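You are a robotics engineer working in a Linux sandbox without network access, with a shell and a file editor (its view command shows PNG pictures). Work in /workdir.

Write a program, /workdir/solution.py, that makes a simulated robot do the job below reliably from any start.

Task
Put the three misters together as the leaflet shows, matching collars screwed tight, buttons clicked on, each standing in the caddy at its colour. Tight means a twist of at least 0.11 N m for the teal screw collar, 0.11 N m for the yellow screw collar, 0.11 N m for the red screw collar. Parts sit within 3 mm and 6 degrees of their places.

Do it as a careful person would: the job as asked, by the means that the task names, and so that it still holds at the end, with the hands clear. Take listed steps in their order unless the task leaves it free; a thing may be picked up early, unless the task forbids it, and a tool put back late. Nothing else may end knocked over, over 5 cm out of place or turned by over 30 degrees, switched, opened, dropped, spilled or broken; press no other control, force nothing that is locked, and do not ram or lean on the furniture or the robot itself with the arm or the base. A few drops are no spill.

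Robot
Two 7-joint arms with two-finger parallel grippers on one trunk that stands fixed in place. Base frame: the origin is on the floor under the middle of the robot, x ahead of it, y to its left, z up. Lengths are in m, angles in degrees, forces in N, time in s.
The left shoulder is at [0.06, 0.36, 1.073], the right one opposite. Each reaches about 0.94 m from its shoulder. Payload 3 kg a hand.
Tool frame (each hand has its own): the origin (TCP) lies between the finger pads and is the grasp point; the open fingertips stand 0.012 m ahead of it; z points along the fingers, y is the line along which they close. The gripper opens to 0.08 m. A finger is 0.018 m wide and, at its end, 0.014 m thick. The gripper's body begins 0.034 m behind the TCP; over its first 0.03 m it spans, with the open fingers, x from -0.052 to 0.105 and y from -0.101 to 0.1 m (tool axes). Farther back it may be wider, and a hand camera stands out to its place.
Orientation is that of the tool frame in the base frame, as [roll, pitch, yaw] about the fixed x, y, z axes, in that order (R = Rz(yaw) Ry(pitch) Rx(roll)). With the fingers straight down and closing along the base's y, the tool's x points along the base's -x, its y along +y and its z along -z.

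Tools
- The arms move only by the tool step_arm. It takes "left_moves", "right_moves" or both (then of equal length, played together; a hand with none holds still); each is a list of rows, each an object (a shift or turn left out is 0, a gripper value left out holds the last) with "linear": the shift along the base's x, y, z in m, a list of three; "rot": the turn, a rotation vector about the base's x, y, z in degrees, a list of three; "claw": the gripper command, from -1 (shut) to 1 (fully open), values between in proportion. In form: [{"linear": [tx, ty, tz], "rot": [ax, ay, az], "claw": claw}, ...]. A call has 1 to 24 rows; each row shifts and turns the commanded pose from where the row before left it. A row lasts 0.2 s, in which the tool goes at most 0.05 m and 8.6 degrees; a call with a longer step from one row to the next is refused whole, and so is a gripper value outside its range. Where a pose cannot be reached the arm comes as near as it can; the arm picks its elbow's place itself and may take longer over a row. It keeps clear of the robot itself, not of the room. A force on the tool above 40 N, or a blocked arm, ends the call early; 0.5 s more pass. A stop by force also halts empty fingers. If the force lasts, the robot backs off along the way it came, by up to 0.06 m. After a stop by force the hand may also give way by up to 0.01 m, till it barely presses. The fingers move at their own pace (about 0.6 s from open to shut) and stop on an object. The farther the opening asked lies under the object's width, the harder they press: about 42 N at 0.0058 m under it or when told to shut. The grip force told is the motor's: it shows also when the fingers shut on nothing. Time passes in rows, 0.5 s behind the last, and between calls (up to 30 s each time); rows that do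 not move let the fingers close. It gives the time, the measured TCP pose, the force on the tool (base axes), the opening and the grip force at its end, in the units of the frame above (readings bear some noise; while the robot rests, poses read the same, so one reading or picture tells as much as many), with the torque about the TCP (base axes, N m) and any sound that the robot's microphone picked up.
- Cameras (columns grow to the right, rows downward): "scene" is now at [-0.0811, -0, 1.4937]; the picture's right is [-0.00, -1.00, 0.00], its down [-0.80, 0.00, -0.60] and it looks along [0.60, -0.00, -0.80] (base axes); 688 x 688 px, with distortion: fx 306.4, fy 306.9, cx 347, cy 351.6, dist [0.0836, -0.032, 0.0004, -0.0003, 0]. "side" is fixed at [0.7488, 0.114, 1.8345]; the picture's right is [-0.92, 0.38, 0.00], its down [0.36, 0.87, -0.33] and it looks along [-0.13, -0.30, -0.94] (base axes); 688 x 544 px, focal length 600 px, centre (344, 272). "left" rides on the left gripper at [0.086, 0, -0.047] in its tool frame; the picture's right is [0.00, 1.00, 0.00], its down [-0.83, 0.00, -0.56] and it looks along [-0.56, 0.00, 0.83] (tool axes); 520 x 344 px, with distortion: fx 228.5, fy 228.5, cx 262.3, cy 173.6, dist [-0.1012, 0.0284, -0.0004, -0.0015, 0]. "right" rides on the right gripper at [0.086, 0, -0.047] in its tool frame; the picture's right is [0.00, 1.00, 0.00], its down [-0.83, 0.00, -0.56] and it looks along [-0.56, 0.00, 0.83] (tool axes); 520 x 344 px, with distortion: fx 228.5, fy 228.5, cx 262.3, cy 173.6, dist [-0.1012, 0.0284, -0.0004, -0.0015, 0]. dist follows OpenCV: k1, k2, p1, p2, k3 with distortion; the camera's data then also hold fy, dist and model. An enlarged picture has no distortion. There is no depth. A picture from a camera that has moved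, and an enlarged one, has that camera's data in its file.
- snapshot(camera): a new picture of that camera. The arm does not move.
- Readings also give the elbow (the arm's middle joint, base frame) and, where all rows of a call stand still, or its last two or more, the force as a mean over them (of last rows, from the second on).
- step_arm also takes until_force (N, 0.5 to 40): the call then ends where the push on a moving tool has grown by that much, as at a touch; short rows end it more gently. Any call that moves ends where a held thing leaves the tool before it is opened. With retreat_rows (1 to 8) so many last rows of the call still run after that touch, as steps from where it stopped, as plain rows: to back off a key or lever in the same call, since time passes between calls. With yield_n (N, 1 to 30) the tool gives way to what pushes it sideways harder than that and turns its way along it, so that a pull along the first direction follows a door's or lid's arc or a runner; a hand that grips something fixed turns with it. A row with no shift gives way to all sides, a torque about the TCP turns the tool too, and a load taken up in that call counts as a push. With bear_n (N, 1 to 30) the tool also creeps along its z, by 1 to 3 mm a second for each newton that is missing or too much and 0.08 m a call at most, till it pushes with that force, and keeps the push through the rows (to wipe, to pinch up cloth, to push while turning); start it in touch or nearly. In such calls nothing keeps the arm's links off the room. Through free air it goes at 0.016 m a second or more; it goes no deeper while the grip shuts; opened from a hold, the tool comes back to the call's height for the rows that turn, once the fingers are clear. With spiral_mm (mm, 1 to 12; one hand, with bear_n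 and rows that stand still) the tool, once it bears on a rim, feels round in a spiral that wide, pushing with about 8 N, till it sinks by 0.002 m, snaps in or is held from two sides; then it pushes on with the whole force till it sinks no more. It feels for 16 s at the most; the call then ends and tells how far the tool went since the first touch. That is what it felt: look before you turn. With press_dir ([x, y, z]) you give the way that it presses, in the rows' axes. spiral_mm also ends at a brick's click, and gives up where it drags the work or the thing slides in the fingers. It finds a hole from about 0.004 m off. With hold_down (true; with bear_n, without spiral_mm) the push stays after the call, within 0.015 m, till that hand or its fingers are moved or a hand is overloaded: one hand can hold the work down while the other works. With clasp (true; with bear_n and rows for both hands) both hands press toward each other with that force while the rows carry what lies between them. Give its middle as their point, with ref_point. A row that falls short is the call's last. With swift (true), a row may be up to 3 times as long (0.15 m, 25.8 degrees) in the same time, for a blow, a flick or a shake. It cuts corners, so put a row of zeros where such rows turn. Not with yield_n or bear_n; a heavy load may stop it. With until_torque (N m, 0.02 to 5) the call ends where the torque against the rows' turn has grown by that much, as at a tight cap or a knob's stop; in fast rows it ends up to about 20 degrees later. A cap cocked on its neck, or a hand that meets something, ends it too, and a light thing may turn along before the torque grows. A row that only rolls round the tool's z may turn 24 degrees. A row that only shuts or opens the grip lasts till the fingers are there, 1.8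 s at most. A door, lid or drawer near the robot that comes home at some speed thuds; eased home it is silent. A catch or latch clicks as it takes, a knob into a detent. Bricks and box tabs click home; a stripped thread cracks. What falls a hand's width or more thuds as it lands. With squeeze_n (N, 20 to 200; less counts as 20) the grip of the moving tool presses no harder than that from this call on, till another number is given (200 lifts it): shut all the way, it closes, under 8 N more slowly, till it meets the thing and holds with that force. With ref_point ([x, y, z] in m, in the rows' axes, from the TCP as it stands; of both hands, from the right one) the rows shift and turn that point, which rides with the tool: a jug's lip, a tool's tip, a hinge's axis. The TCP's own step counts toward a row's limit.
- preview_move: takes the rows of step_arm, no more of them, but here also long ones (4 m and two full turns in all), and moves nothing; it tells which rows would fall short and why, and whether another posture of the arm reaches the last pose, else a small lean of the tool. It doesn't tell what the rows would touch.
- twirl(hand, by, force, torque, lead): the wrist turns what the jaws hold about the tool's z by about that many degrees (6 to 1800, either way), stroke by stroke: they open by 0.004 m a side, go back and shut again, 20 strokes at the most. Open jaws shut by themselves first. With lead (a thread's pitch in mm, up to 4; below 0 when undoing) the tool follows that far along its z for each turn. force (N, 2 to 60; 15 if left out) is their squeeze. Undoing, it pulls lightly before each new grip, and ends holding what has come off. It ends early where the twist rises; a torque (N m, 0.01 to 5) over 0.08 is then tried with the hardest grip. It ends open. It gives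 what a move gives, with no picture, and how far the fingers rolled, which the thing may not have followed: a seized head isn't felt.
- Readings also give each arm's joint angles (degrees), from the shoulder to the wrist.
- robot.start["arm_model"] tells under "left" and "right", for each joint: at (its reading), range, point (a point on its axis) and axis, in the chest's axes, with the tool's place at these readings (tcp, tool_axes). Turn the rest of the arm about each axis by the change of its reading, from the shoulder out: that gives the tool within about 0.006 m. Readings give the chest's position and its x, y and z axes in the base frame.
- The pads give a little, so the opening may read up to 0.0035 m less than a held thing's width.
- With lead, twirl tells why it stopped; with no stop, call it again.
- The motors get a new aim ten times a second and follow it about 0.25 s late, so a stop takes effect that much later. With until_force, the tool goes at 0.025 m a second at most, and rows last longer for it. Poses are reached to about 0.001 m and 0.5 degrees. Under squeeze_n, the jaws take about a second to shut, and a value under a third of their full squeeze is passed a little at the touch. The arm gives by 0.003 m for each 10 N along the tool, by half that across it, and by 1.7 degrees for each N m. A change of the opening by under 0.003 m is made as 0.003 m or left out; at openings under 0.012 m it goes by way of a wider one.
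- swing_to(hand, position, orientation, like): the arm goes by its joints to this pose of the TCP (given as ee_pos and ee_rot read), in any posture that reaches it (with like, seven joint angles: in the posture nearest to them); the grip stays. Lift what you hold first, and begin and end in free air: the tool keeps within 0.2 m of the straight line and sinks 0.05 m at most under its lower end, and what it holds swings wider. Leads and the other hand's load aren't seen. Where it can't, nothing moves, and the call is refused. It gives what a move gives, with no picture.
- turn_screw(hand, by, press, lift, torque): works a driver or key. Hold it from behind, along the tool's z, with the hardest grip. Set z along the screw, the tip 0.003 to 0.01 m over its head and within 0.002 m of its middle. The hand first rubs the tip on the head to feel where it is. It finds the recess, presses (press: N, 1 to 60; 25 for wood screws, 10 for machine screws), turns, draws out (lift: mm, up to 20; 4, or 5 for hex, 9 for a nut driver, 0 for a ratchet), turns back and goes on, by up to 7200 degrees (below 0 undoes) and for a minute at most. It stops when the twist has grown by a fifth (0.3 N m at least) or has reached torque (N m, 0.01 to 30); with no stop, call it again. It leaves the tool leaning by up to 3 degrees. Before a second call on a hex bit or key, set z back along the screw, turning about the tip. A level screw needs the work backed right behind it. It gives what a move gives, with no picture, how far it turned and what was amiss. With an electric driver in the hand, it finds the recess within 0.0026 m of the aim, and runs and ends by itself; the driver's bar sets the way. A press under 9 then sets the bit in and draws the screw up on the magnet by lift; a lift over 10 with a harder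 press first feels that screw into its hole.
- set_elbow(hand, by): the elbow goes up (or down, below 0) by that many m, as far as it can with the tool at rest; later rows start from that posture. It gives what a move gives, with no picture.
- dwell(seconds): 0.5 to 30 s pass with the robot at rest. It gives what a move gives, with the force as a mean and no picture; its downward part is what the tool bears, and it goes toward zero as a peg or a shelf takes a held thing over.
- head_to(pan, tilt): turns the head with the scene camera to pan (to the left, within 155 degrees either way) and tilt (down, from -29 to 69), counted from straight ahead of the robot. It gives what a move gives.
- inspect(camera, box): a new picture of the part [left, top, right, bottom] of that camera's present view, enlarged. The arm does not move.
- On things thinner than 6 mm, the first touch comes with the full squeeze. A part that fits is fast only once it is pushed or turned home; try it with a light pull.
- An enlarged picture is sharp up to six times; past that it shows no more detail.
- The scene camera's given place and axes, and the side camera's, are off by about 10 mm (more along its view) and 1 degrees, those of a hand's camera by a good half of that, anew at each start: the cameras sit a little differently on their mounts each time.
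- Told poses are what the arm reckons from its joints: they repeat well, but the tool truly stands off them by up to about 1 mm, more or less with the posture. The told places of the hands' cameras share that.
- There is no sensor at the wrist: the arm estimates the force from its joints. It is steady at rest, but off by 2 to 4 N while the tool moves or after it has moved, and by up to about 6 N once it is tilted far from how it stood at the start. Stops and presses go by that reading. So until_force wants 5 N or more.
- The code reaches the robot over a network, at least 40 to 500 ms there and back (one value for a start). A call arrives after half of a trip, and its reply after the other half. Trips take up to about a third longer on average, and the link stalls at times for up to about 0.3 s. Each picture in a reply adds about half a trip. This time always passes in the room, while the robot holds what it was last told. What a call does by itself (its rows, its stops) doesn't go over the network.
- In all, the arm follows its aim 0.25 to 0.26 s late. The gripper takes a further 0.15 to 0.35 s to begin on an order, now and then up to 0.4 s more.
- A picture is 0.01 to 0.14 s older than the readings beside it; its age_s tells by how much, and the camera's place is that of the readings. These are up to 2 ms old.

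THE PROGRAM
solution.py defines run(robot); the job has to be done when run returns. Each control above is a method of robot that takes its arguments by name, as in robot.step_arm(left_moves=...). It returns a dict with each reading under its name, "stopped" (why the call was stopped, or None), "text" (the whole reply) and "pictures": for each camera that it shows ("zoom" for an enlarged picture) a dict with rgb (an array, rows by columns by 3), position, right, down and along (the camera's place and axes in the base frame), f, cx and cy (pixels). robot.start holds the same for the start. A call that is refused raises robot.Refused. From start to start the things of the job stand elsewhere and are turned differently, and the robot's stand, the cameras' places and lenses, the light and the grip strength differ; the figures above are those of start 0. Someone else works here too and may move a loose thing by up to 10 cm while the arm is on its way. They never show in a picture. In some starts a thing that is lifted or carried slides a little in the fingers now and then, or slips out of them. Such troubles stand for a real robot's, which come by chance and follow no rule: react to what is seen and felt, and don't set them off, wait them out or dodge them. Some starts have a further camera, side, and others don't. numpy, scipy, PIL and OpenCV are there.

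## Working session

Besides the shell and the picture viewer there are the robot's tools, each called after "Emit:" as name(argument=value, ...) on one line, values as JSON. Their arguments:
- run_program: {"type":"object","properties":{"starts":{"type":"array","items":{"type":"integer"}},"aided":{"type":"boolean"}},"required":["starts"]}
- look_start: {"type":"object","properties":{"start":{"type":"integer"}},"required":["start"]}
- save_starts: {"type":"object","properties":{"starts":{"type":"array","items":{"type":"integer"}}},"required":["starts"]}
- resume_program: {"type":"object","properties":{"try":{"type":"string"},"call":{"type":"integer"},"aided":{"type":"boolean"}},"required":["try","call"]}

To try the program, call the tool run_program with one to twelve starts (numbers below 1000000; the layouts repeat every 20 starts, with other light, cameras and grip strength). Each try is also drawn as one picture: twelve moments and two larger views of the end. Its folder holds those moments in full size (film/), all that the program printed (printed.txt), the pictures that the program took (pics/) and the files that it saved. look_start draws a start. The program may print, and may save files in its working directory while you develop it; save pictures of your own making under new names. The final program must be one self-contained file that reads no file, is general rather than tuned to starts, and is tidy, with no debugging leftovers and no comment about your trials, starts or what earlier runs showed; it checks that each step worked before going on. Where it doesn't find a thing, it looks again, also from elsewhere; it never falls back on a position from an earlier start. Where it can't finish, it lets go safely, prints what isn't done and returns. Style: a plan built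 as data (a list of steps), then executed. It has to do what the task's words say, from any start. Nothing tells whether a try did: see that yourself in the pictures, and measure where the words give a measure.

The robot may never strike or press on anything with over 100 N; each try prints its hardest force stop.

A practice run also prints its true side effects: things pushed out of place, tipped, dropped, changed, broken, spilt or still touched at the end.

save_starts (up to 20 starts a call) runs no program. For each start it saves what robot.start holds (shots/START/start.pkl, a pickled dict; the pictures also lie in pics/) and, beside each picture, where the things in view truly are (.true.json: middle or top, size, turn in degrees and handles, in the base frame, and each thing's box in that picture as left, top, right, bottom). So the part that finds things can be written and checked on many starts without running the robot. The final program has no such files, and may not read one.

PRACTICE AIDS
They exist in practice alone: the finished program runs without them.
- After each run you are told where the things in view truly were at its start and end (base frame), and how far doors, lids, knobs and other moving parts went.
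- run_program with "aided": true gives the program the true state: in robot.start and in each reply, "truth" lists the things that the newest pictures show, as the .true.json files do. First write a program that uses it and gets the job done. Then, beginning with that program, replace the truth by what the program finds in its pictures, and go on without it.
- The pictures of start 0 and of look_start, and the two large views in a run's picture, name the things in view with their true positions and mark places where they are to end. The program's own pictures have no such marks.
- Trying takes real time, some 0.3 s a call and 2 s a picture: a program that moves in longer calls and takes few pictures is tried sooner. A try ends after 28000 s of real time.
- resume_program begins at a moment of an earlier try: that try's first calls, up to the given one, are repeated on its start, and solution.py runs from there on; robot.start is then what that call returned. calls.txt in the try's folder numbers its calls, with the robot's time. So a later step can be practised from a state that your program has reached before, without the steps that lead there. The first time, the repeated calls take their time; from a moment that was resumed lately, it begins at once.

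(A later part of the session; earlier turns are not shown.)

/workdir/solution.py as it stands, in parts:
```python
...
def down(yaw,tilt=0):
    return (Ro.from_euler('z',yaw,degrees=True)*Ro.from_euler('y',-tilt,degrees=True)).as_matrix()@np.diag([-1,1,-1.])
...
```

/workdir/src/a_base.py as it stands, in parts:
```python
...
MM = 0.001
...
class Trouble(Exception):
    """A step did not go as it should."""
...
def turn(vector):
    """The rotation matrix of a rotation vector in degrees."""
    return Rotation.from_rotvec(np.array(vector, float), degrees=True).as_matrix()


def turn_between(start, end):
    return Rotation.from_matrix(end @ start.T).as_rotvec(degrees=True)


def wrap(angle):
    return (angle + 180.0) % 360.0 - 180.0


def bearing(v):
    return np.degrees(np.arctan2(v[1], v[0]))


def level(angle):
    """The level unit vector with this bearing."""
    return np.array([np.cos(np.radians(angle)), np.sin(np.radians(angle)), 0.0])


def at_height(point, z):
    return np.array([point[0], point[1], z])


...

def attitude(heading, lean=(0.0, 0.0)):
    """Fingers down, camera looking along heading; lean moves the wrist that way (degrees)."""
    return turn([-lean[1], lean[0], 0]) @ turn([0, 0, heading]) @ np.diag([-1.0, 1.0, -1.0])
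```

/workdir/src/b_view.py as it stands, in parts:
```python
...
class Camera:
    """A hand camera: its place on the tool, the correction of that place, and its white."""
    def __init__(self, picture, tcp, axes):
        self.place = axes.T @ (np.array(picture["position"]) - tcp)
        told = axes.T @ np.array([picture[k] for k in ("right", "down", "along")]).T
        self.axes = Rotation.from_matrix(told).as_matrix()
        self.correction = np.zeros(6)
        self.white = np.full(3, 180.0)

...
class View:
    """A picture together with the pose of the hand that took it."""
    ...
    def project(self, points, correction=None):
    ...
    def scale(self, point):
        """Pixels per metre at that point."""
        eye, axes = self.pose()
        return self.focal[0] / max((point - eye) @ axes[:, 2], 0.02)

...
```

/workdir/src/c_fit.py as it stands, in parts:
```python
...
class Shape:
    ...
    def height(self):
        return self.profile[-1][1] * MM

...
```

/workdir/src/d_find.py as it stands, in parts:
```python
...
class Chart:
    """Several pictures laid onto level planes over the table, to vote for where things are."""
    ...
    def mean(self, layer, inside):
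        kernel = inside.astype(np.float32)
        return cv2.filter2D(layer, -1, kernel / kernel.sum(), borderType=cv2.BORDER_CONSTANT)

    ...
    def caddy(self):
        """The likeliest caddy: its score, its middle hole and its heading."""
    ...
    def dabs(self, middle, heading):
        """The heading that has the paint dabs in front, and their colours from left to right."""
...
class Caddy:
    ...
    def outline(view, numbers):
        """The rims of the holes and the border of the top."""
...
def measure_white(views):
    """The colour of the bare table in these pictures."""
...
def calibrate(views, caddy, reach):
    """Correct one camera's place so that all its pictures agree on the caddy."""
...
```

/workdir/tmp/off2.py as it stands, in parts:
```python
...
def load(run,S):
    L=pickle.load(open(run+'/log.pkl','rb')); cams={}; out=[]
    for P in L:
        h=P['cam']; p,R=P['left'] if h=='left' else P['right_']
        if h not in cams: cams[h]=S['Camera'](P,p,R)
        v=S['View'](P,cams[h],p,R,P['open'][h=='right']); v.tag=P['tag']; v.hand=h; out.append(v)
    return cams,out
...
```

View /workdir/tmp/a.png

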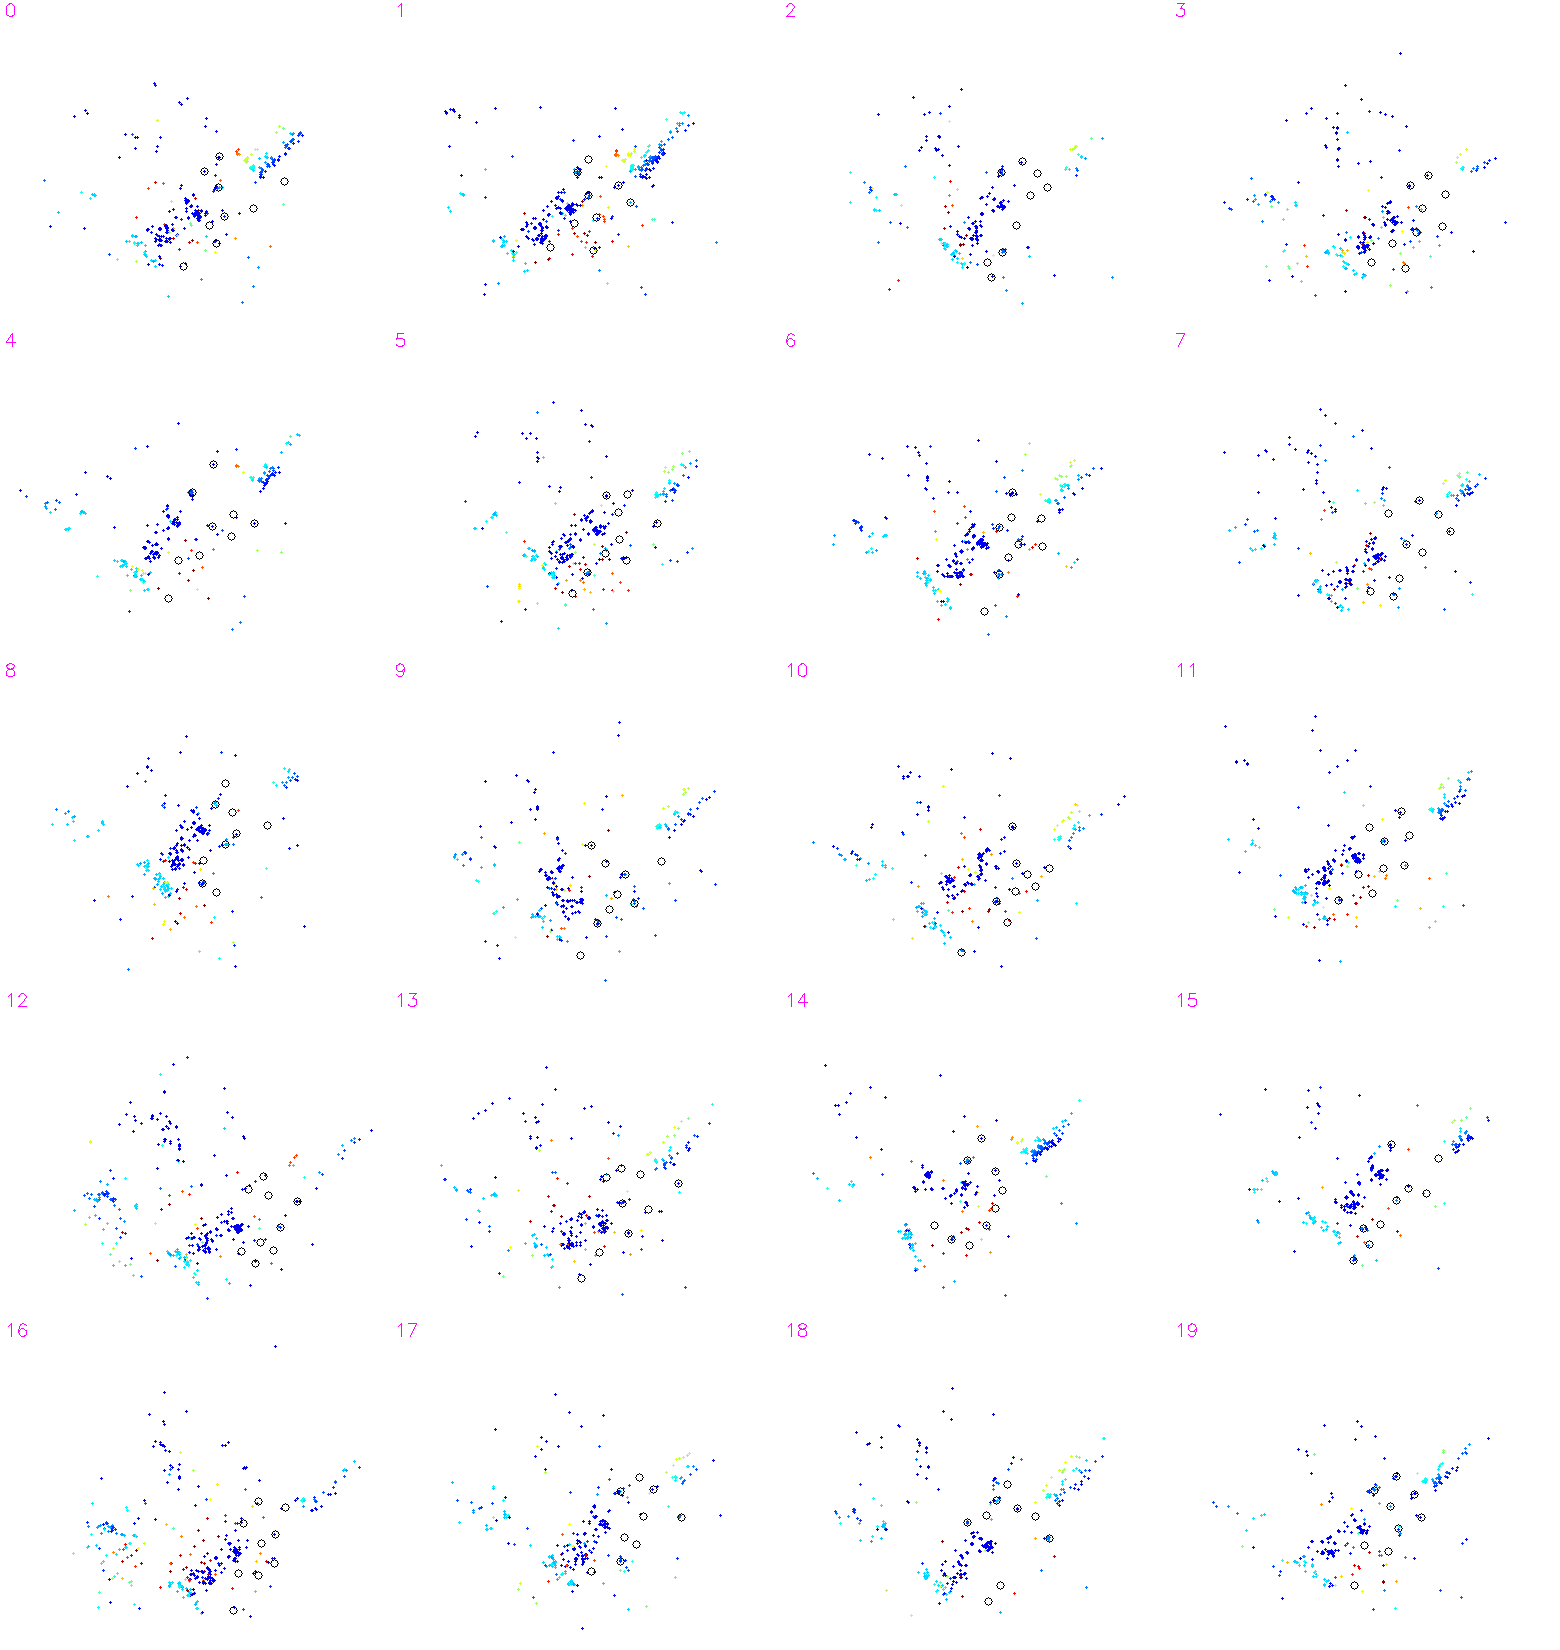

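```bash
cd /workdir; ls runs/013_start0 runs/012_start0 | head -30; tail -5 runs/013_start0/calls.txt | cut -c1-250; for r in 012 013 014; do echo == $r; grep -v '^    T' runs/${r}_start0/printed.txt | tail -22 | cut -c1-210; done; python - <<'E'
import pickle
d=pickle.load(open('shots/0/start.pkl','rb')); 
for j in d['arm_model']['right']['joints']: print(j)
print({k:v for k,v in d['arm_model']['right'].items() if k!='joints'}); print([j['range'] for j in d['arm_model']['left']['joints']])
E
```

```text
runs/012_start0:
calls.txt
film
film.png
log.pkl
pics
printed.txt
solution.py

runs/013_start0:
calls.txt
film
film.png
log.pkl
pics
printed.txt
solution.py
472 674.7 s step_arm
473 677.4 s dwell
474 680.1 s dwell
475 682.8 s dwell
476 685.5 s dwell
== 012
turn 0.9118 -133.7 F [-1.3, -2.9, 20.0] Tz -0.48 col 44.0 [0.896, 0.914] bot -48.0 rel 92.0  []
turn 0.9115 -151.5 F [-4.0, -3.9, 19.8] Tz -0.26 col 26.0 [0.896, 0.913] bot -48.0 rel 74.0  []
turn 0.9114 -169.6 F [-1.2, -3.7, 20.1] Tz -0.21 col 8.0 [0.896, 0.913] bot -48.0 rel 56.0  []
turn 0.9109 172.3 F [-1.4, -4.3, 20.1] Tz -0.21 col -10.0 [0.896, 0.913] bot -49.0 rel 39.0  []
turn 0.9108 154.4 F [-2.6, -3.1, 17.3] Tz -0.2 col -28.0 [0.895, 0.913] bot -49.0 rel 21.0  []
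turn 0.9105 136.2 F [-2.6, -4.6, 20.7] Tz -0.22 col -46.0 [0.895, 0.913] bot -49.0 rel 3.0  []
unload 0.9111 136.2 F [1.2, -2.3, 3.1] Tz -0.15 col -46.0 [0.896, 0.913] bot -49.0 rel 3.0  []
open 0.9097 136.2 F [1.8, -2.3, 1.1] Tz -0.22 col -46.0 [0.896, 0.913] bot -49.0 rel 3.0  []
  fine 1 [ 0.1 -0.3  0. ]
grip 0.9129 -80.2 F [1.0, -0.7, 1.7] Tz -0.4 col -46.0 [0.896, 0.913] bot -49.0 rel 3.0  []
bear 0.9127 -80.1 F [-1.1, -2.8, 19.4] Tz -0.33 col -46.0 [0.895, 0.913] bot -49.0 rel 3.0  []
turn 0.9125 -97.9 F [-3.4, -2.3, 19.4] Tz -0.26 col -64.0 [0.895, 0.913] bot -49.0 rel 345.0  []
turn 0.9126 -116.0 F [-2.1, -2.9, 17.9] Tz -0.44 col -82.0 [0.895, 0.913] bot -49.0 rel 327.0  []
turn 0.9121 -134.1 F [-0.6, -3.5, 18.1] Tz -0.17 col -100.0 [0.895, 0.912] bot -49.0 rel 309.0  []
turn 0.9119 -152.0 F [-3.2, -2.0, 19.4] Tz -0.24 col -118.0 [0.895, 0.912] bot -49.0 rel 291.0  []
turn 0.9118 -169.9 F [-2.0, -2.8, 18.4] Tz -0.27 col -136.0 [0.895, 0.912] bot -50.0 rel 274.0  []
turn 0.9117 172.2 F [-2.6, -3.6, 20.6] Tz -0.08 col -153.0 [0.895, 0.912] bot -65.0 rel 272.0  []
turn 0.9115 154.4 F [-3.9, -1.2, 21.4] Tz 0.01 col -170.0 [0.895, 0.912] bot -81.0 rel 271.0  []
turn 0.9114 136.3 F [-1.9, -0.6, 20.3] Tz -0.14 col 172.0 [0.895, 0.912] bot -99.0 rel 271.0  []
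unload 0.9118 136.1 F [1.2, -0.1, 2.5] Tz -0.16 col 172.0 [0.895, 0.912] bot -99.0 rel 271.0  []
open 0.9105 136.1 F [0.3, -1.7, 1.4] Tz -0.05 col 172.0 [0.895, 0.912] bot -99.0 rel 271.0  []
  fine 1 [-1.  -0.5 -0.1]
== 013
right_wrist_force: [0.9, -0.3, -0.2]
right_mean force: [0.88, -0.63, -0.26]
right_ft_torque: [0.11, -0.01, -0.26]
right_opening: 0.0396
right_grip_force: 0.1
right_joint angles: [25.5, 37.9, 21.6, 90.4, -15.8, 54.8, -47.8]
right_elbow: [0.277, -0.223, 1.2749]
chest position: [-0.0001, -0.0001, 1.073]
chest axes: [[1.0, 0.0, 0.0], [0.0, 1.0, 0.0], [0.0, 0.0, 1.0]]
head pan, tilt: [0.0, 53.3]
  fine 1 [0.  0.3 0.4]
ccw 8 Tz -0.233 sd 0.070 Fz 8.4 rel 267.23 [267.0, 267.0, 268.0] 268.0 []
   dwell [-0.23, -0.22, -0.22, -0.22] [-1.7, -1.3, 8.9]
  fine 1 [ 0.  -0.3  0. ]
ccw 14 Tz -0.272 sd 0.083 Fz 14.3 rel 268.38 [268.0, 267.0, 268.0] 269.0 []
   dwell [-0.17, -0.16, -0.17, -0.15] [0.8, 1.2, 16.0]
  fine 1 [-0.9 -0.1  0.2]
ccw 20 Tz -0.285 sd 0.076 Fz 19.9 rel 270.54 [269.0, 269.0, 269.0] 272.0 []
   dwell [-0.14, -0.14, -0.15, -0.14] [-1.0, -0.8, 18.0]
  fine 0 [ 0.1 -0.1 -0.4]
ccw 26 Tz -0.249 sd 0.068 Fz 25.9 rel 185.46 [276.0, 285.0, 293.0] 42.0 []
   dwell [-0.25, -0.24, -0.25, -0.25] [-2.3, -0.7, 25.4]
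== 014
18 153.2 Tz 0.061  left 0.032 rel 251.9 [-0.4, 1.3, 0.1] []
19 150.2 Tz 0.163  left -0.137 rel 251.9 [-0.2, 0.8, 0.4] []
20 147.1 Tz 0.262  left -0.298 rel 250.9 [0.6, -0.1, -0.4] []
21 144.0 Tz 0.422  left -0.173 rel 249.7 [1.5, -0.5, -0.1] []
22 141.2 Tz 0.274  left -0.196 rel 249.0 [0.8, -0.7, 0.0] []
23 138.2 Tz 0.298  left -0.180 rel 248.0 [-0.8, -1.4, 0.1] []
24 135.3 Tz 0.151  left -0.157 rel 248.0 [-0.4, -2.2, 0.4] []
25 132.4 Tz 0.049  left -0.024 rel 248.5 [1.1, -1.1, 2.4] []
26 129.1 Tz 0.070  left 0.011 rel 249.0 [-0.1, 1.0, 0.6] []
27 126.3 Tz -0.046  left 0.023 rel 249.0 [1.2, 0.1, 0.8] []
28 123.2 Tz -0.108  left 0.091 rel 249.0 [1.3, -0.9, 0.7] []
29 120.3 Tz -0.100  left 0.209 rel 248.7 [1.7, -1.9, -0.4] []
30 117.2 Tz -0.035  left 0.074 rel 248.2 [2.1, -1.4, 0.7] []
31 114.2 Tz 0.264  left -0.244 rel 248.0 [1.5, -1.1, 0.3] []
32 111.3 Tz 0.354  left -0.311 rel 247.8 [2.1, -1.7, 0.7] []
33 108.0 Tz 0.280  left -0.254 rel 246.4 [0.1, -1.5, 0.8] []
34 105.4 Tz 0.240  left -0.203 rel 246.1 [0.5, -0.6, 1.6] []
35 102.2 Tz 0.164  left -0.150 rel 246.0 [0.9, -1.3, 0.9] []
36 99.1 Tz 0.018  left -0.099 rel 246.0 [-0.7, -1.5, 0.6] []
37 96.4 Tz 0.038  left -0.027 rel 246.2 [-2.4, 0.1, 0.1] []
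38 93.4 Tz 0.045  left -0.047 rel 247.0 [-0.7, -0.1, -0.1] []
39 90.0 Tz -0.193  left 0.210 rel 247.0 [1.5, 0.1, 1.0] []Traceback (most recent call last):
  File "<stdin>", line 3, in <module>
KeyError: 'joints'
```

```bash
cd /workdir; sed -n '/^def run/,$p' runs/014_start0/solution.py; head -42 runs/014_start0/printed.txt | cut -c1-170; python - <<'E'
import pickle
d=pickle.load(open('shots/0/start.pkl','rb')); 
print(d['arm_model'].keys()); print(d['arm_model']['right']); print(d['arm_model']['left'])
E
```

```text
def run(robot):
    b=B(robot); h='right'; H=np.array([.568,.117])
    def rel():
        T={t['name']:t for t in b.r.get('truth') or []}
        c,o=T.get('teal screw collar',{}),T.get('teal mister bottle',{})
        return (c.get('yaw',0)-o.get('yaw',0))%360
    b.snap('left')
    def back(y):
        b.call('step_arm',right_moves=[{}]*3,bear_n=1); b.claw(h,.04)
        b.move(h,[*H,.912],down(20)); b.move(h,[*H,.912],down(y)); fine(b,h,np.r_[H,.912],down(y),n=2)
    def sweep(tag,sg,n=70,**k):
        T=[];A=[];F=[];S=[]
        for i in range(n):
            r=b.call('step_arm',right_moves=[dict(rot=[0,0,sg*2])],**k); T.append(r[h+'_ft_torque'][2]); A.append(rel()); F.append(r[h+'_wrist_force'][2]); S+=[l for l in r['text'].split('\n') if 'sound' in l]
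        print(tag,'Tz %.3f sd %.3f'%(np.mean(T[3:]),np.std(T[3:])),'Fz %.1f'%np.mean(F),'rel',np.round(np.array(A).reshape(-1,10).mean(1),1),S)
    b.move(h,[*H,.912],down(100)); sweep('air cw',-1); sweep('air ccw',1)
    for N in (30,30):
        fine(b,h,np.r_[H,.912],down(100),n=2)
        b.claw(h,0,squeeze_n=200); b.call('step_arm',right_moves=[{}]*6,bear_n=N); sweep('cw %d'%N,-1,bear_n=N); back(100); print('released rel',rel())
    b.move(h,[*H,.912],down(30)); fine(b,h,np.r_[H,.912],down(30),n=2)
    b.claw(h,0,squeeze_n=200); b.move(h,[*H,1.05],step=.02)
    b.move('left',[.55,.35,1.15],down(-70,30))
    Q=np.array([.55,-.05,1.15]); b.move(h,Q,down(30)); fine(b,h,Q,down(30))
    R=down(-70,90); G=Q-[0,0,.075]
    b.move('left',G-R[:,2]*.15,R); b.show('left'); print(b.r['left_joint angles'],b.r['left_elbow'])
    b.move('left',G-R[:,2]*.03,R); fine(b,'left',G-R[:,2]*.003,R); b.snap('left','watch'); b.snap('scene')
    b.claw('left',0); b.show('left'); b.show(h)
    for k in range(40):
        T=[];U=[];A=[];S=[]
        for i in range(12):
            r=b.call('step_arm',right_moves=[dict(rot=[0,0,-.25])],left_moves=[dict(linear=[0,0,.0002*(-1)**i])]); T.append(r[h+'_ft_torque'][2]); U.append(r['left_ft_torque'][2]); A.append(rel()); S+=[l for l in r['text'].split('\n') if 'sound' in l or 'crack' in l]
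        print(k,r[h+'_ee_rot'][2],'Tz %.3f  left %.3f rel %.1f'%(np.mean(T),np.mean(U),np.mean(A)),r[h+'_wrist_force'],S)
        if S: break
    b.save()
air cw Tz -0.189 sd 0.074 Fz 0.6 rel [271. 271. 271. 271. 271. 271. 271.] []
air ccw Tz -0.231 sd 0.109 Fz 0.7 rel [271. 271. 271. 271. 271. 271. 271.] []
  fine 1 [ 0.3 -0.7 -0.1]
cw 30 Tz -0.081 sd 0.080 Fz 29.9 rel [270.5 268.7 267.5 266.9 266.1 265.5 265.1] []
  fine 1 [ 0.6 -0.5  0.8]
released rel 265.0
  fine 1 [ 0.  -0.5  0. ]
cw 30 Tz -0.117 sd 0.081 Fz 29.9 rel [265.3 265.  264.4 264.1 264.2 264.2 264.2] []
  fine 0 [ 0.  -0.1 -0.3]
released rel 264.0
  fine 1 [0.5 0.  0. ]
  fine 2 [ 0.1 -0.1  0.3]
 t 632.0 [0.4989, 0.0902, 1.0743] [-10.8, 89.8, -80.8] F [-5.1, 0.4, 0.2] T [0.1, 0.05, 0.5] o 0.0801 0.0 None
[27.4, -9.0, -11.5, 150.4, 119.1, 67.5, -148.1] [0.0949, 0.3598, 1.398]
  fine 4 [-0.6  0.3  0.2]
 t 640.4 [0.549, -0.0473, 1.0751] [-135.0, 89.9, 155.4] F [-2.7, 0.0, -0.2] T [-0.03, -0.04, 0.43] o 0.0392 41.7 None
 t 640.4 [0.5497, -0.0497, 1.1495] [179.7, 0.1, -150.1] F [-3.0, -1.1, -1.6] T [0.33, 0.07, -0.26] o 0.0275 41.9 None
0 -152.2 Tz 0.008  left 0.053 rel 263.8 [-2.8, -2.3, -0.3] []
1 -155.0 Tz 0.104  left -0.133 rel 261.8 [-3.1, -1.3, 0.0] []
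2 -157.8 Tz 0.259  left -0.146 rel 259.6 [-4.2, -0.3, 0.5] []
3 -160.8 Tz 0.173  left -0.162 rel 257.7 [-3.3, 0.0, 1.2] []
4 -163.8 Tz 0.162  left -0.137 rel 256.4 [-4.4, -0.5, 0.5] []
5 -167.2 Tz 0.236  left 0.015 rel 255.3 [-3.9, -0.4, 0.6] []
6 -170.0 Tz 0.182  left 0.059 rel 254.8 [-4.2, -0.6, 0.7] []
7 -173.0 Tz 0.322  left 0.003 rel 254.6 [-3.0, -1.2, 0.6] []
8 -175.9 Tz 0.376  left -0.092 rel 253.3 [-3.6, -1.5, 0.4] []
9 -178.9 Tz 0.305  left -0.111 rel 252.6 [-3.1, -2.0, 0.8] []
10 177.9 Tz 0.158  left -0.114 rel 252.1 [-2.6, -2.1, 0.5] []
11 175.3 Tz 0.102  left -0.073 rel 252.0 [-4.8, -1.2, 1.3] []
12 172.0 Tz 0.247  left -0.173 rel 252.0 [-3.2, -1.3, 0.6] []
13 168.7 Tz 0.107  left -0.135 rel 252.0 [-1.2, -0.8, -0.6] []
14 165.3 Tz 0.053  left -0.001 rel 252.0 [0.8, -0.5, 1.0] []
15 162.4 Tz 0.014  left 0.096 rel 252.0 [-0.4, -1.3, 0.6] []
16 159.4 Tz -0.061  left -0.033 rel 252.0 [-0.1, 0.3, -0.2] []
17 156.3 Tz -0.152  left 0.206 rel 252.0 [-0.3, 0.6, 0.2] []
18 153.2 Tz 0.061  left 0.032 rel 251.9 [-0.4, 1.3, 0.1] []
19 150.2 Tz 0.163  left -0.137 rel 251.9 [-0.2, 0.8, 0.4] []
20 147.1 Tz 0.262  left -0.298 rel 250.9 [0.6, -0.1, -0.4] []
21 144.0 Tz 0.422  left -0.173 rel 249.7 [1.5, -0.5, -0.1] []
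22 141.2 Tz 0.274  left -0.196 rel 249.0 [0.8, -0.7, 0.0] []
23 138.2 Tz 0.298  left -0.180 rel 248.0 [-0.8, -1.4, 0.1] []
24 135.3 Tz 0.151  left -0.157 rel 248.0 [-0.4, -2.2, 0.4] []
dict_keys(['left', 'right'])
{'at': [6.07, -21.25, 6.01, 139.5, 2.55, 61.75, 10.5], 'range': [[-164.0, 164.0], [-99.0, 99.0], [-164.0, 164.0], [6.0, 174.0], [-164.0, 164.0], [-33.0, 179.0], [-209.0, 119.0]], 'point': [[0.06, -0.36, 0.0], [0.06, -0.36, 0.0], [-0.0539, -0.3721, 0.2945], [0.0213, -0.3554, 0.3243], [0.3914, -0.2832, 0.2145], [0.3914, -0.2832, 0.2145], [0.4777, -0.2671, 0.1074]], 'axis': [[0.0, 0.0, 1.0], [-0.1058, 0.9944, 0.0], [-0.3603, -0.0383, 0.932], [-0.2022, 0.9786, -0.0379], [0.8654, 0.1604, -0.4747], [-0.1816, 0.9834, 0.0013], [-0.0018, 0.001, -1.0]], 'slides': [False, False, False, False, False, False, False], 'tcp': [0.4776, -0.267, 0.0074], 'tool_axes': [[-1.0, 0.0007, 0.0018], [0.0007, 1.0, 0.001], [-0.0018, 0.001, -1.0]]}
{'at': [8.89, -14.59, 8.24, 125.55, 2.2, 68.89, 16.04], 'range': [[-164.0, 164.0], [-99.0, 99.0], [-164.0, 164.0], [6.0, 174.0], [-164.0, 164.0], [-33.0, 179.0], [-209.0, 119.0]], 'point': [[0.06, 0.36, 0.0], [0.06, 0.36, 0.0], [-0.0187, 0.3723, 0.3058], [0.0576, 0.3484, 0.3264], [0.4295, 0.238, 0.2651], [0.4295, 0.238, 0.2651], [0.5141, 0.2136, 0.1582]], 'axis': [[0.0, 0.0, -1.0], [0.1545, 0.988, 0.0], [0.249, -0.0389, -0.9677], [0.2899, 0.9564, 0.0361], [-0.8966, 0.2582, 0.3598], [0.2769, 0.9609, 0.0003], [-0.0005, -0.0002, 1.0]], 'slides': [False, False, False, False, False, False, False], 'tcp': [0.5141, 0.2137, 0.0582], 'tool_axes': [[-1.0, 0.0006, -0.0005], [0.0006, 1.0, 0.0002], [0.0005, 0.0002, -1.0]]}
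```

```bash
cd /workdir; python - <<'E'
s=open('src/a_base.py').read()
a=s.index('def attitude')
s=s[:a]+'''def attitude(heading, tilt=0.0):
    """Tool axes with the camera looking along heading and the fingers tilted that way from down."""
    return turn([0, 0, heading]) @ turn([0, -tilt, 0]) @ np.diag([-1.0, 1.0, -1.0])


@dataclass(frozen=True)
class Pose:
    """A pose of the tool whose fingers close along a level line. The heading is not wrapped."""
    tcp: np.ndarray
    heading: float
    tilt: float = 0.0

    @property
    def axes(self):
        return attitude(self.heading, self.tilt)

    def shifted(self, shift):
        return Pose(self.tcp + shift, self.heading, self.tilt)

    def above(self, z):
        return Pose(at_height(self.tcp, max(z, self.tcp[2])), self.heading, self.tilt)

    def towards(self, goal, stride, swing):
        """The poses on the straight way to goal, in steps of at most stride and swing."""
        turns = np.array([goal.heading - self.heading, goal.tilt - self.tilt])
        count = int(max(np.linalg.norm(goal.tcp - self.tcp) / stride, np.linalg.norm(turns) / swing)) + 1
        return [Pose(self.tcp + k * (goal.tcp - self.tcp), *((self.heading, self.tilt) + k * turns))
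                for k in np.arange(1, count + 1) / count]
'''
open('src/a_base.py','w').write(s)
E
cat > src/f_arm.py <<'E'


# ---------------------------------------------------------------------------- the arms

class Link:
    """The robot's controls and its latest readings."""

    def __init__(self, robot):
        self.robot, self.state = robot, robot.start

    def call(self, control, **arguments):
        try:
            reply = getattr(self.robot, control)(**arguments)
        except self.robot.Refused as refusal:
            raise Trouble(f"{control} was refused: {refusal}") from refusal
        if "left_ee_pos" in reply:
            self.state = reply
        return reply


class Arm:
    def __init__(self, link, side):
        self.link, self.side = link, side
        self.sign = 1 if side == "left" else -1
        self.shoulder = np.array([0.06, 0.36 * self.sign, 1.073])
        self.rest = Pose(np.array([0.35, 0.50 * self.sign, 1.22]), 0.0)
        self.heading, self.camera, self.held = 0.0, None, None

    def reading(self, name):
        return np.array(self.link.state[f"{self.side}_{name}"], float)

    @property
    def tcp(self):
        return self.reading("ee_pos")

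    @property
    def axes(self):
        return Rotation.from_euler("xyz", self.reading("ee_rot"), degrees=True).as_matrix()

    @property
    def opening(self):
        return float(self.reading("opening"))

    @property
    def pose(self):
        axes = self.axes
        heading = self.heading + wrap(bearing(axes[:, 1]) - 90 - self.heading)
        return Pose(self.tcp, heading, np.degrees(np.arctan2(axes[:, 2] @ level(heading), -axes[2, 2])))

    def step(self, rows, **options):
        """Play any number of rows, up to the first stop."""
        for first in range(0, len(rows), 20):
            part = rows[first:first + 20]
            reply = self.link.call("step_arm", **{f"{self.side}_moves": part}, **options)
            planned = self.heading + sum(row.get("rot", (0, 0, 0))[2] for row in part)
            self.heading = (self.heading + planned) / 2 if reply.get("stopped") else planned
            self.heading = self.pose.heading
            if reply.get("stopped"):
                break
        return reply

    def move(self, goal, stride=0.04):
        """Go straight to goal through free air."""
        for _ in range(3):
            tcp, axes, rows = self.tcp, self.axes, []
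            for pose in self.pose.towards(goal, stride, 7.5):
                rows.append({"linear": (pose.tcp - tcp).tolist(), "rot": turn_between(axes, pose.axes).tolist()})
                tcp, axes = pose.tcp, pose.axes
            stopped = self.step(rows).get("stopped")
            if stopped:
                raise Trouble(f"the {self.side} arm was stopped: {stopped}")
            if (np.linalg.norm(self.tcp - goal.tcp) < 3 * MM
                    and np.linalg.norm(turn_between(self.axes, goal.axes)) < 2):
                return
        raise Trouble(f"the {self.side} arm does not reach {np.round(goal.tcp, 3)}")

    def settle(self, goal, point=(0.0, 0.0, 0.0)):
        """Go to goal so exactly that this point of the tool is right, seen from above."""
        self.move(goal, 0.015)
        for _ in range(3):
            error = goal.tcp + goal.axes @ point - self.tcp - self.axes @ point
            if np.hypot(*error[:2]) < 0.3 * MM:
                return
            self.step([{"linear": error.tolist()}])

    def touch(self, z, stride):
        """Sink to height z or until something is felt twice at the same height."""
        felt = np.inf
        while self.tcp[2] > z + 0.6 * MM:
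            depth = self.tcp[2] - z
            count = int(depth / stride) + 1
            if not self.step([{"linear": [0, 0, -depth / count]}] * count, until_force=5.5).get("stopped"):
                break
            if felt - self.tcp[2] < 1.0 * MM:
                return max(felt, self.tcp[2])
            felt = self.tcp[2]
        return self.tcp[2]

    def bear(self, force, rows):
        return self.step(rows, bear_n=force, press_dir=[0, 0, -1])

    def open(self, width):
        self.step([{"claw": min(width / 0.04 - 1, 1.0)}])

    def shut(self):
        self.step([{"claw": -1.0}])

    def look(self, points=None, margin=0.008):
        """A picture at rest: the whole view, or enlarged around these points."""
        self.link.call("dwell", seconds=0.5)
        if points is None:
            picture = self.link.call("snapshot", camera=self.side)["pictures"][self.side]
            self.camera = self.camera or Camera(picture, self.tcp, self.axes)
        else:
            whole = View(self.camera.picture, self.camera, self.tcp, self.axes, self.opening)
            pixels, size = whole.project(points), np.array(whole.open.shape[::-1])
            extent = np.ptp(pixels, axis=0) + 2 * margin * whole.scale(points.mean(0))
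            extent = size * np.clip((extent / size).max(), 1 / 5, 1)
            corner = np.clip((pixels.min(0) + pixels.max(0) - extent) / 2, 0, size - extent)
            box = [int(n) for n in (*corner, *(corner + extent))]
            picture = self.link.call("inspect", camera=self.side, box=box)["pictures"]["zoom"]
        return View(picture, self.camera, self.tcp, self.axes, self.opening)
E
sed -i 's/        self.place = axes.T @ (np.array(picture\["position"\]) - tcp)/        self.picture = picture\n&/' src/b_view.py
cat > tmp/dbg.py <<'E'


import pickle as _pk
LOG=[]
_look=Arm.look
def _l(self,points=None,margin=.008,**k):
    v=_look(self,points,margin,**k); st=self.link.state
    P=dict(rgb=v.rgb,f=v.focal[0],fy=v.focal[1],cx=v.centre[0]+.5,cy=v.centre[1]+.5,dist=v.dist,**{k:self.camera.picture[k] for k in ('position','right','down','along')})
    P.update(cam=self.side,tag='survey' if points is None else 'zoom',left=(v.tcp,v.axes),right_=(v.tcp,v.axes),open=(v.opening,v.opening),truth=st.get('truth'),t=st['time_s'],corr=self.camera.correction.copy())
    LOG.append(P); return v
Arm.look=_l
E
cat src/[a-f]*.py tmp/dbg.py > solution.py; cat >> solution.py <<'E'
SURVEY={'right':((.48,-.40,1.15,20,0),(.52,-.46,1.15,25,0),(.54,-.34,1.16,15,0),(.62,-.28,1.15,60,-10),(.66,-.12,1.14,110,-15),(.62,-.02,1.13,0,-10),(.60,0,1.13,-70,-10),(.50,-.06,1.15,0,-30)),
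 'left':((.50,.22,1.14,-30,-10),(.60,.14,1.13,-110,-10),(.68,.06,1.14,-50,-15),(.56,.08,1.13,60,-10),(.54,.06,1.15,-10,-32))}
def run(robot):
    link=Link(robot); A={s:Arm(link,s) for s in ('right','left')}
    A['left'].move(A['left'].rest); A['right'].move(A['right'].pose.above(1.15)); cad=None
    for s,a in A.items():
        V=[]
        for x,y,z,h,t in SURVEY[s]: a.move(Pose(np.array([x,y,z]),h,t)); V.append(a.look())
        a.camera.white=measure_white(V)
        if cad is None: ch=Chart(V); sc,mid,hd=ch.caddy(); cad=Caddy(mid,*ch.dabs(mid,hd))
        calibrate(V,cad,.018)
        d=cad.middle-a.shoulder; p=at_height(a.shoulder+d*min(1,.74/np.hypot(*d[:2])),.96); az=bearing(d)
        a.move(Pose(at_height(p,1.1),az+a.sign*60))
        for k in (60,-40,-140):
            a.move(Pose(p,az+a.sign*k)); o,R=Caddy.pose(cad.numbers); V.append(a.look(o+Caddy.outline(None,None)[0]@R.T))
        print(s,calibrate(V,cad,.003),cad.numbers,a.camera.correction,a.reading('joint angles'))
        a.move(a.pose.above(1.1)); a.move(a.rest)
    _pk.dump(LOG,open('log.pkl','wb'))
E
```

```text
(no output)
```

Emit:
run_program(starts=[1,8,12,18], aided=true)

```text
start 1: the program ran to its end; ended at 103 s after 67 calls; force stops 0; side effects: none; picture: runs/018_start1/film.png
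truly, at the start (base frame, m): wooden caddy middle [0.61, 0.115, 0.816], turned -45.0 degrees; teal mister bottle middle [0.657, -0.151, 0.849], turned 169.0 degrees; spray pump middle [0.456, 0.209, 0.867], turned -45.0 degrees; yellow mister bottle middle [0.757, 0.024, 0.849], turned -70.0 degrees; spray pump middle [0.488, 0.24, 0.867], turned -45.0 degrees; red mister bottle middle [0.609, -0.037, 0.849], turned -164.0 degrees; spray pump middle [0.52, 0.272, 0.867], turned -45.0 degrees; teal screw collar middle [0.803, -0.013, 0.808], turned 33.0 degrees; spray button middle [0.508, 0.114, 0.807], turned 77.0 degrees; yellow screw collar middle [0.716, -0.112, 0.808], turned 87.0 degrees; spray button middle [0.589, 0.036, 0.807], turned 109.0 degrees; red screw collar middle [0.682, -0.013, 0.808], turned 157.0 degrees; spray button middle [0.498, -0.027, 0.807], turned -91.0 degrees; drying stand middle [0.488, 0.24, 0.85], turned 45.0 degrees; pail's wire loop middle [0.645, 0.422, 0.898], turned to -0.0 degrees (shut 0.0, open 85.0); wide wash brush middle [0.672, 0.538, 0.901], turned -55.0 degrees
truly, at the end (base frame, m): wooden caddy middle [0.61, 0.115, 0.816], turned -45.0 degrees; teal mister bottle middle [0.657, -0.151, 0.849], turned 169.0 degrees; spray pump middle [0.456, 0.209, 0.867], turned -45.0 degrees; yellow mister bottle middle [0.757, 0.024, 0.849], turned -70.0 degrees; spray pump middle [0.488, 0.24, 0.867], turned -45.0 degrees; red mister bottle middle [0.609, -0.037, 0.849], turned -164.0 degrees; spray pump middle [0.52, 0.272, 0.867], turned -45.0 degrees; teal screw collar middle [0.803, -0.013, 0.808], turned 33.0 degrees; spray button middle [0.508, 0.114, 0.807], turned 77.0 degrees; yellow screw collar middle [0.716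, -0.112, 0.808], turned 87.0 degrees; spray button middle [0.589, 0.036, 0.807], turned 109.0 degrees; red screw collar middle [0.682, -0.013, 0.808], turned 157.0 degrees; spray button middle [0.498, -0.027, 0.807], turned -91.0 degrees; pail's wire loop middle [0.645, 0.422, 0.898], turned to -0.0 degrees (shut 0.0, open 85.0)
truly, parts that move: pail's wire loop turns from 0 (shut) to 85 (open) degrees: -0 at the start, -0 to -0 on the way, -0 at the end
right 0.9807655215263367 [6.15807144e-01 1.19504063e-01 3.15001161e+02] [ 0.0019291  -0.00077262  0.00256851  0.09475912  0.08229987  0.0329876 ] [  24.1   41.8   23.5   76.8  -17.4   64.8 -130.9]
left 0.9962144494056702 [6.15089834e-01 1.20041411e-01 3.15027540e+02] [ 4.62599823e-03  1.75970325e-04 -1.20936493e-02  8.70697053e-02
 -6.54611670e-03  4.82559884e-01] [   5.    17.7   19.4  113.4   -7.7   50.2 -135.2]

start 8: the program ran to its end; ended at 118 s after 67 calls; force stops 0; side effects: none; picture: runs/018_start8/film.png
truly, at the start (base frame, m): wooden caddy middle [0.732, 0.035, 0.816], turned -37.0 degrees; teal mister bottle middle [0.852, -0.067, 0.849], turned -45.0 degrees; spray pump middle [0.57, 0.102, 0.867], turned -49.0 degrees; yellow mister bottle middle [0.717, -0.102, 0.849], turned 61.0 degrees; spray pump middle [0.604, 0.131, 0.867], turned -49.0 degrees; red mister bottle middle [0.587, -0.026, 0.849], turned -27.0 degrees; spray pump middle [0.638, 0.161, 0.867], turned -49.0 degrees; teal screw collar middle [0.922, -0.103, 0.808], turned -77.0 degrees; spray button middle [0.558, -0.072, 0.807], turned 168.0 degrees; yellow screw collar middle [0.825, -0.124, 0.808], turned 111.0 degrees; spray button middle [0.665, -0.027, 0.807], turned 83.0 degrees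; red screw collar middle [0.781, -0.242, 0.808], turned -102.0 degrees; spray button middle [0.754, -0.138, 0.807], turned -128.0 degrees; drying stand middle [0.604, 0.131, 0.85], turned 41.0 degrees; pail's wire loop middle [0.751, 0.316, 0.898], turned to -0.0 degrees (shut 0.0, open 85.0); wide wash brush middle [0.778, 0.431, 0.901], turned -55.0 degrees
truly, at the end (base frame, m): wooden caddy middle [0.732, 0.035, 0.816], turned -37.0 degrees; teal mister bottle middle [0.852, -0.067, 0.849], turned -45.0 degrees; spray pump middle [0.57, 0.102, 0.867], turned -49.0 degrees; yellow mister bottle middle [0.717, -0.102, 0.849], turned 61.0 degrees; spray pump middle [0.604, 0.131, 0.867], turned -49.0 degrees; red mister bottle middle [0.587, -0.026, 0.849], turned -27.0 degrees; spray pump middle [0.638, 0.161, 0.867], turned -49.0 degrees; teal screw collar middle [0.922, -0.103, 0.808], turned -77.0 degrees; spray button middle [0.558, -0.072, 0.807], turned 168.0 degrees; yellow screw collar middle [0.825, -0.124, 0.808], turned 111.0 degrees; spray button middle [0.665, -0.027, 0.807], turned 83.0 degrees; red screw collar middle [0.781, -0.242, 0.808], turned -102.0 degrees; spray button middle [0.754, -0.138, 0.807], turned -128.0 degrees
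truly, parts that move: pail's wire loop turns from 0 (shut) to 85 (open) degrees: -0 at the start, -0 to -0 on the way, -0 at the end
right 0.9836785793304443 [7.36444759e-01 4.15704620e-02 3.22588587e+02] [-0.00117545 -0.00105092 -0.00041067 -0.404589    0.0397689  -0.26016617] [  11.    44.5   28.4   73.9  -21.    66.6 -130.1]
left 0.9894578456878662 [7.36941730e-01 4.24120518e-02 3.22626020e+02] [-0.00499149  0.00088661  0.00299753 -0.49302384 -0.26355542  0.03597453] [  10.1   43.    21.5   74.2  -15.9   65.7 -132.2]

start 12: the program ran to its end; ended at 110 s after 67 calls; force stops 0; side effects: none; picture: runs/018_start12/film.png
truly, at the start (base frame, m): wooden caddy middle [0.527, -0.078, 0.816], turned -59.0 degrees; teal mister bottle middle [0.493, -0.219, 0.849], turned -37.0 degrees; spray pump middle [0.385, -0.004, 0.867], turned -45.0 degrees; yellow mister bottle middle [0.67, -0.177, 0.849], turned 38.0 degrees; spray pump middle [0.417, 0.028, 0.867], turned -45.0 degrees; red mister bottle middle [0.541, -0.284, 0.849], turned -176.0 degrees; spray pump middle [0.449, 0.06, 0.867], turned -45.0 degrees; teal screw collar middle [0.649, -0.245, 0.808], turned -118.0 degrees; spray button middle [0.422, -0.203, 0.807], turned -65.0 degrees; yellow screw collar middle [0.629, -0.343, 0.808], turned 45.0 degrees; spray button middle [0.462, -0.154, 0.807], turned 42.0 degrees; red screw collar middle [0.711, -0.228, 0.808], turned 38.0 degrees; spray button middle [0.465, -0.261, 0.807], turned 106.0 degrees; pail's wire loop middle [0.574, 0.21, 0.898], turned to -0.0 degrees (shut 0.0, open 85.0); nozzle cap middle [0.836, 0.359, 1.005], turned 135.0 degrees; wide wash brush middle [0.602, 0.325, 0.901], turned -55.0 degrees
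truly, at the end (base frame, m): wooden caddy middle [0.527, -0.078, 0.816], turned -59.0 degrees; teal mister bottle middle [0.493, -0.219, 0.849], turned -37.0 degrees; spray pump middle [0.385, -0.004, 0.867], turned -45.0 degrees; yellow mister bottle middle [0.67, -0.177, 0.849], turned 38.0 degrees; spray pump middle [0.417, 0.028, 0.867], turned -45.0 degrees; red mister bottle middle [0.541, -0.284, 0.849], turned -176.0 degrees; spray pump middle [0.449, 0.06, 0.867], turned -45.0 degrees; teal screw collar middle [0.649, -0.245, 0.808], turned -118.0 degrees; spray button middle [0.422, -0.203, 0.807], turned -65.0 degrees; yellow screw collar middle [0.629, -0.343, 0.808], turned 45.0 degrees; spray button middle [0.462, -0.154, 0.807], turned 42.0 degrees; red screw collar middle [0.711, -0.228, 0.808], turned 38.0 degrees; spray button middle [0.465, -0.261, 0.807], turned 106.0 degrees
truly, parts that move: pail's wire loop turns from 0 (shut) to 85 (open) degrees: -0 at the start, -0 to -0 on the way, -0 at the end
right 0.9865224361419678 [ 5.33577511e-01 -7.31078548e-02  3.00824795e+02] [-2.77845845e-03  2.01059745e-03  2.22917010e-05  4.44975036e-01
  7.06251485e-02  4.14814157e-01] [  16.2    9.5   15.2  124.5   -3.1   46.6 -137.7]
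left 0.9787999391555786 [ 5.34123080e-01 -7.36913721e-02  3.00707232e+02] [-0.00401603 -0.00251531 -0.00414547  0.17885989  0.05465361 -0.33226277] [  17.8   25.3   27.6  104.   -14.4   54.  -130.9]

start 18: the program ran to its end; ended at 98 s after 67 calls; force stops 0; side effects: none; picture: runs/018_start18/film.png
truly, at the start (base frame, m): wooden caddy middle [0.55, 0.02, 0.816], turned -44.0 degrees; teal mister bottle middle [0.604, -0.249, 0.849], turned -129.0 degrees; spray pump middle [0.421, 0.103, 0.867], turned -45.0 degrees; yellow mister bottle middle [0.731, -0.072, 0.849], turned 58.0 degrees; spray pump middle [0.453, 0.134, 0.867], turned -45.0 degrees; red mister bottle middle [0.66, 0.025, 0.849], turned -35.0 degrees; spray pump middle [0.484, 0.166, 0.867], turned -45.0 degrees; teal screw collar middle [0.786, -0.109, 0.808], turned 0.0 degrees; spray button middle [0.396, -0.046, 0.807], turned 126.0 degrees; yellow screw collar middle [0.705, -0.143, 0.808], turned 134.0 degrees; spray button middle [0.68, -0.039, 0.807], turned -169.0 degrees; red screw collar middle [0.679, -0.2, 0.808], turned 61.0 degrees; spray button middle [0.447, -0.084, 0.807], turned 31.0 degrees; pail's wire loop middle [0.61, 0.316, 0.898], turned to -0.0 degrees (shut 0.0, open 85.0); drying stand middle [0.453, 0.134, 0.85], turned 45.0 degrees; wide wash brush middle [0.637, 0.431, 0.901], turned -55.0 degrees
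truly, at the end (base frame, m): wooden caddy middle [0.55, 0.02, 0.816], turned -44.0 degrees; teal mister bottle middle [0.604, -0.249, 0.849], turned -129.0 degrees; spray pump middle [0.421, 0.103, 0.867], turned -45.0 degrees; yellow mister bottle middle [0.731, -0.072, 0.849], turned 58.0 degrees; spray pump middle [0.453, 0.134, 0.867], turned -45.0 degrees; red mister bottle middle [0.66, 0.025, 0.849], turned -35.0 degrees; spray pump middle [0.484, 0.166, 0.867], turned -45.0 degrees; teal screw collar middle [0.786, -0.109, 0.808], turned 0.0 degrees; spray button middle [0.396, -0.046, 0.807], turned 126.0 degrees; yellow screw collar middle [0.705, -0.143, 0.808], turned 134.0 degrees; spray button middle [0.68, -0.039, 0.807], turned -169.0 degrees; red screw collar middle [0.679, -0.2, 0.808], turned 61.0 degrees; spray button middle [0.447, -0.084, 0.807], turned 31.0 degrees
truly, parts that move: pail's wire loop turns from 0 (shut) to 85 (open) degrees: -0 at the start, -0 to -0 on the way, -0 at the end
right 0.9847490191459656 [5.56043462e-01 2.50198327e-02 3.15860610e+02] [-0.0026932  -0.00201382  0.00635939  0.09131053 -0.47171838 -0.0111005 ] [  14.7   22.7   25.3  107.3  -12.    52.9 -132.4]
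left 0.9931213855743408 [5.55501548e-01 2.45469287e-02 3.15766365e+02] [-3.79373126e-04  1.73387529e-03 -2.90312898e-03 -7.34455171e-02
 -1.07854756e-01 -3.81974054e-01] [  15.4   16.7   19.6  114.9   -7.4   49.6 -135.3]
```

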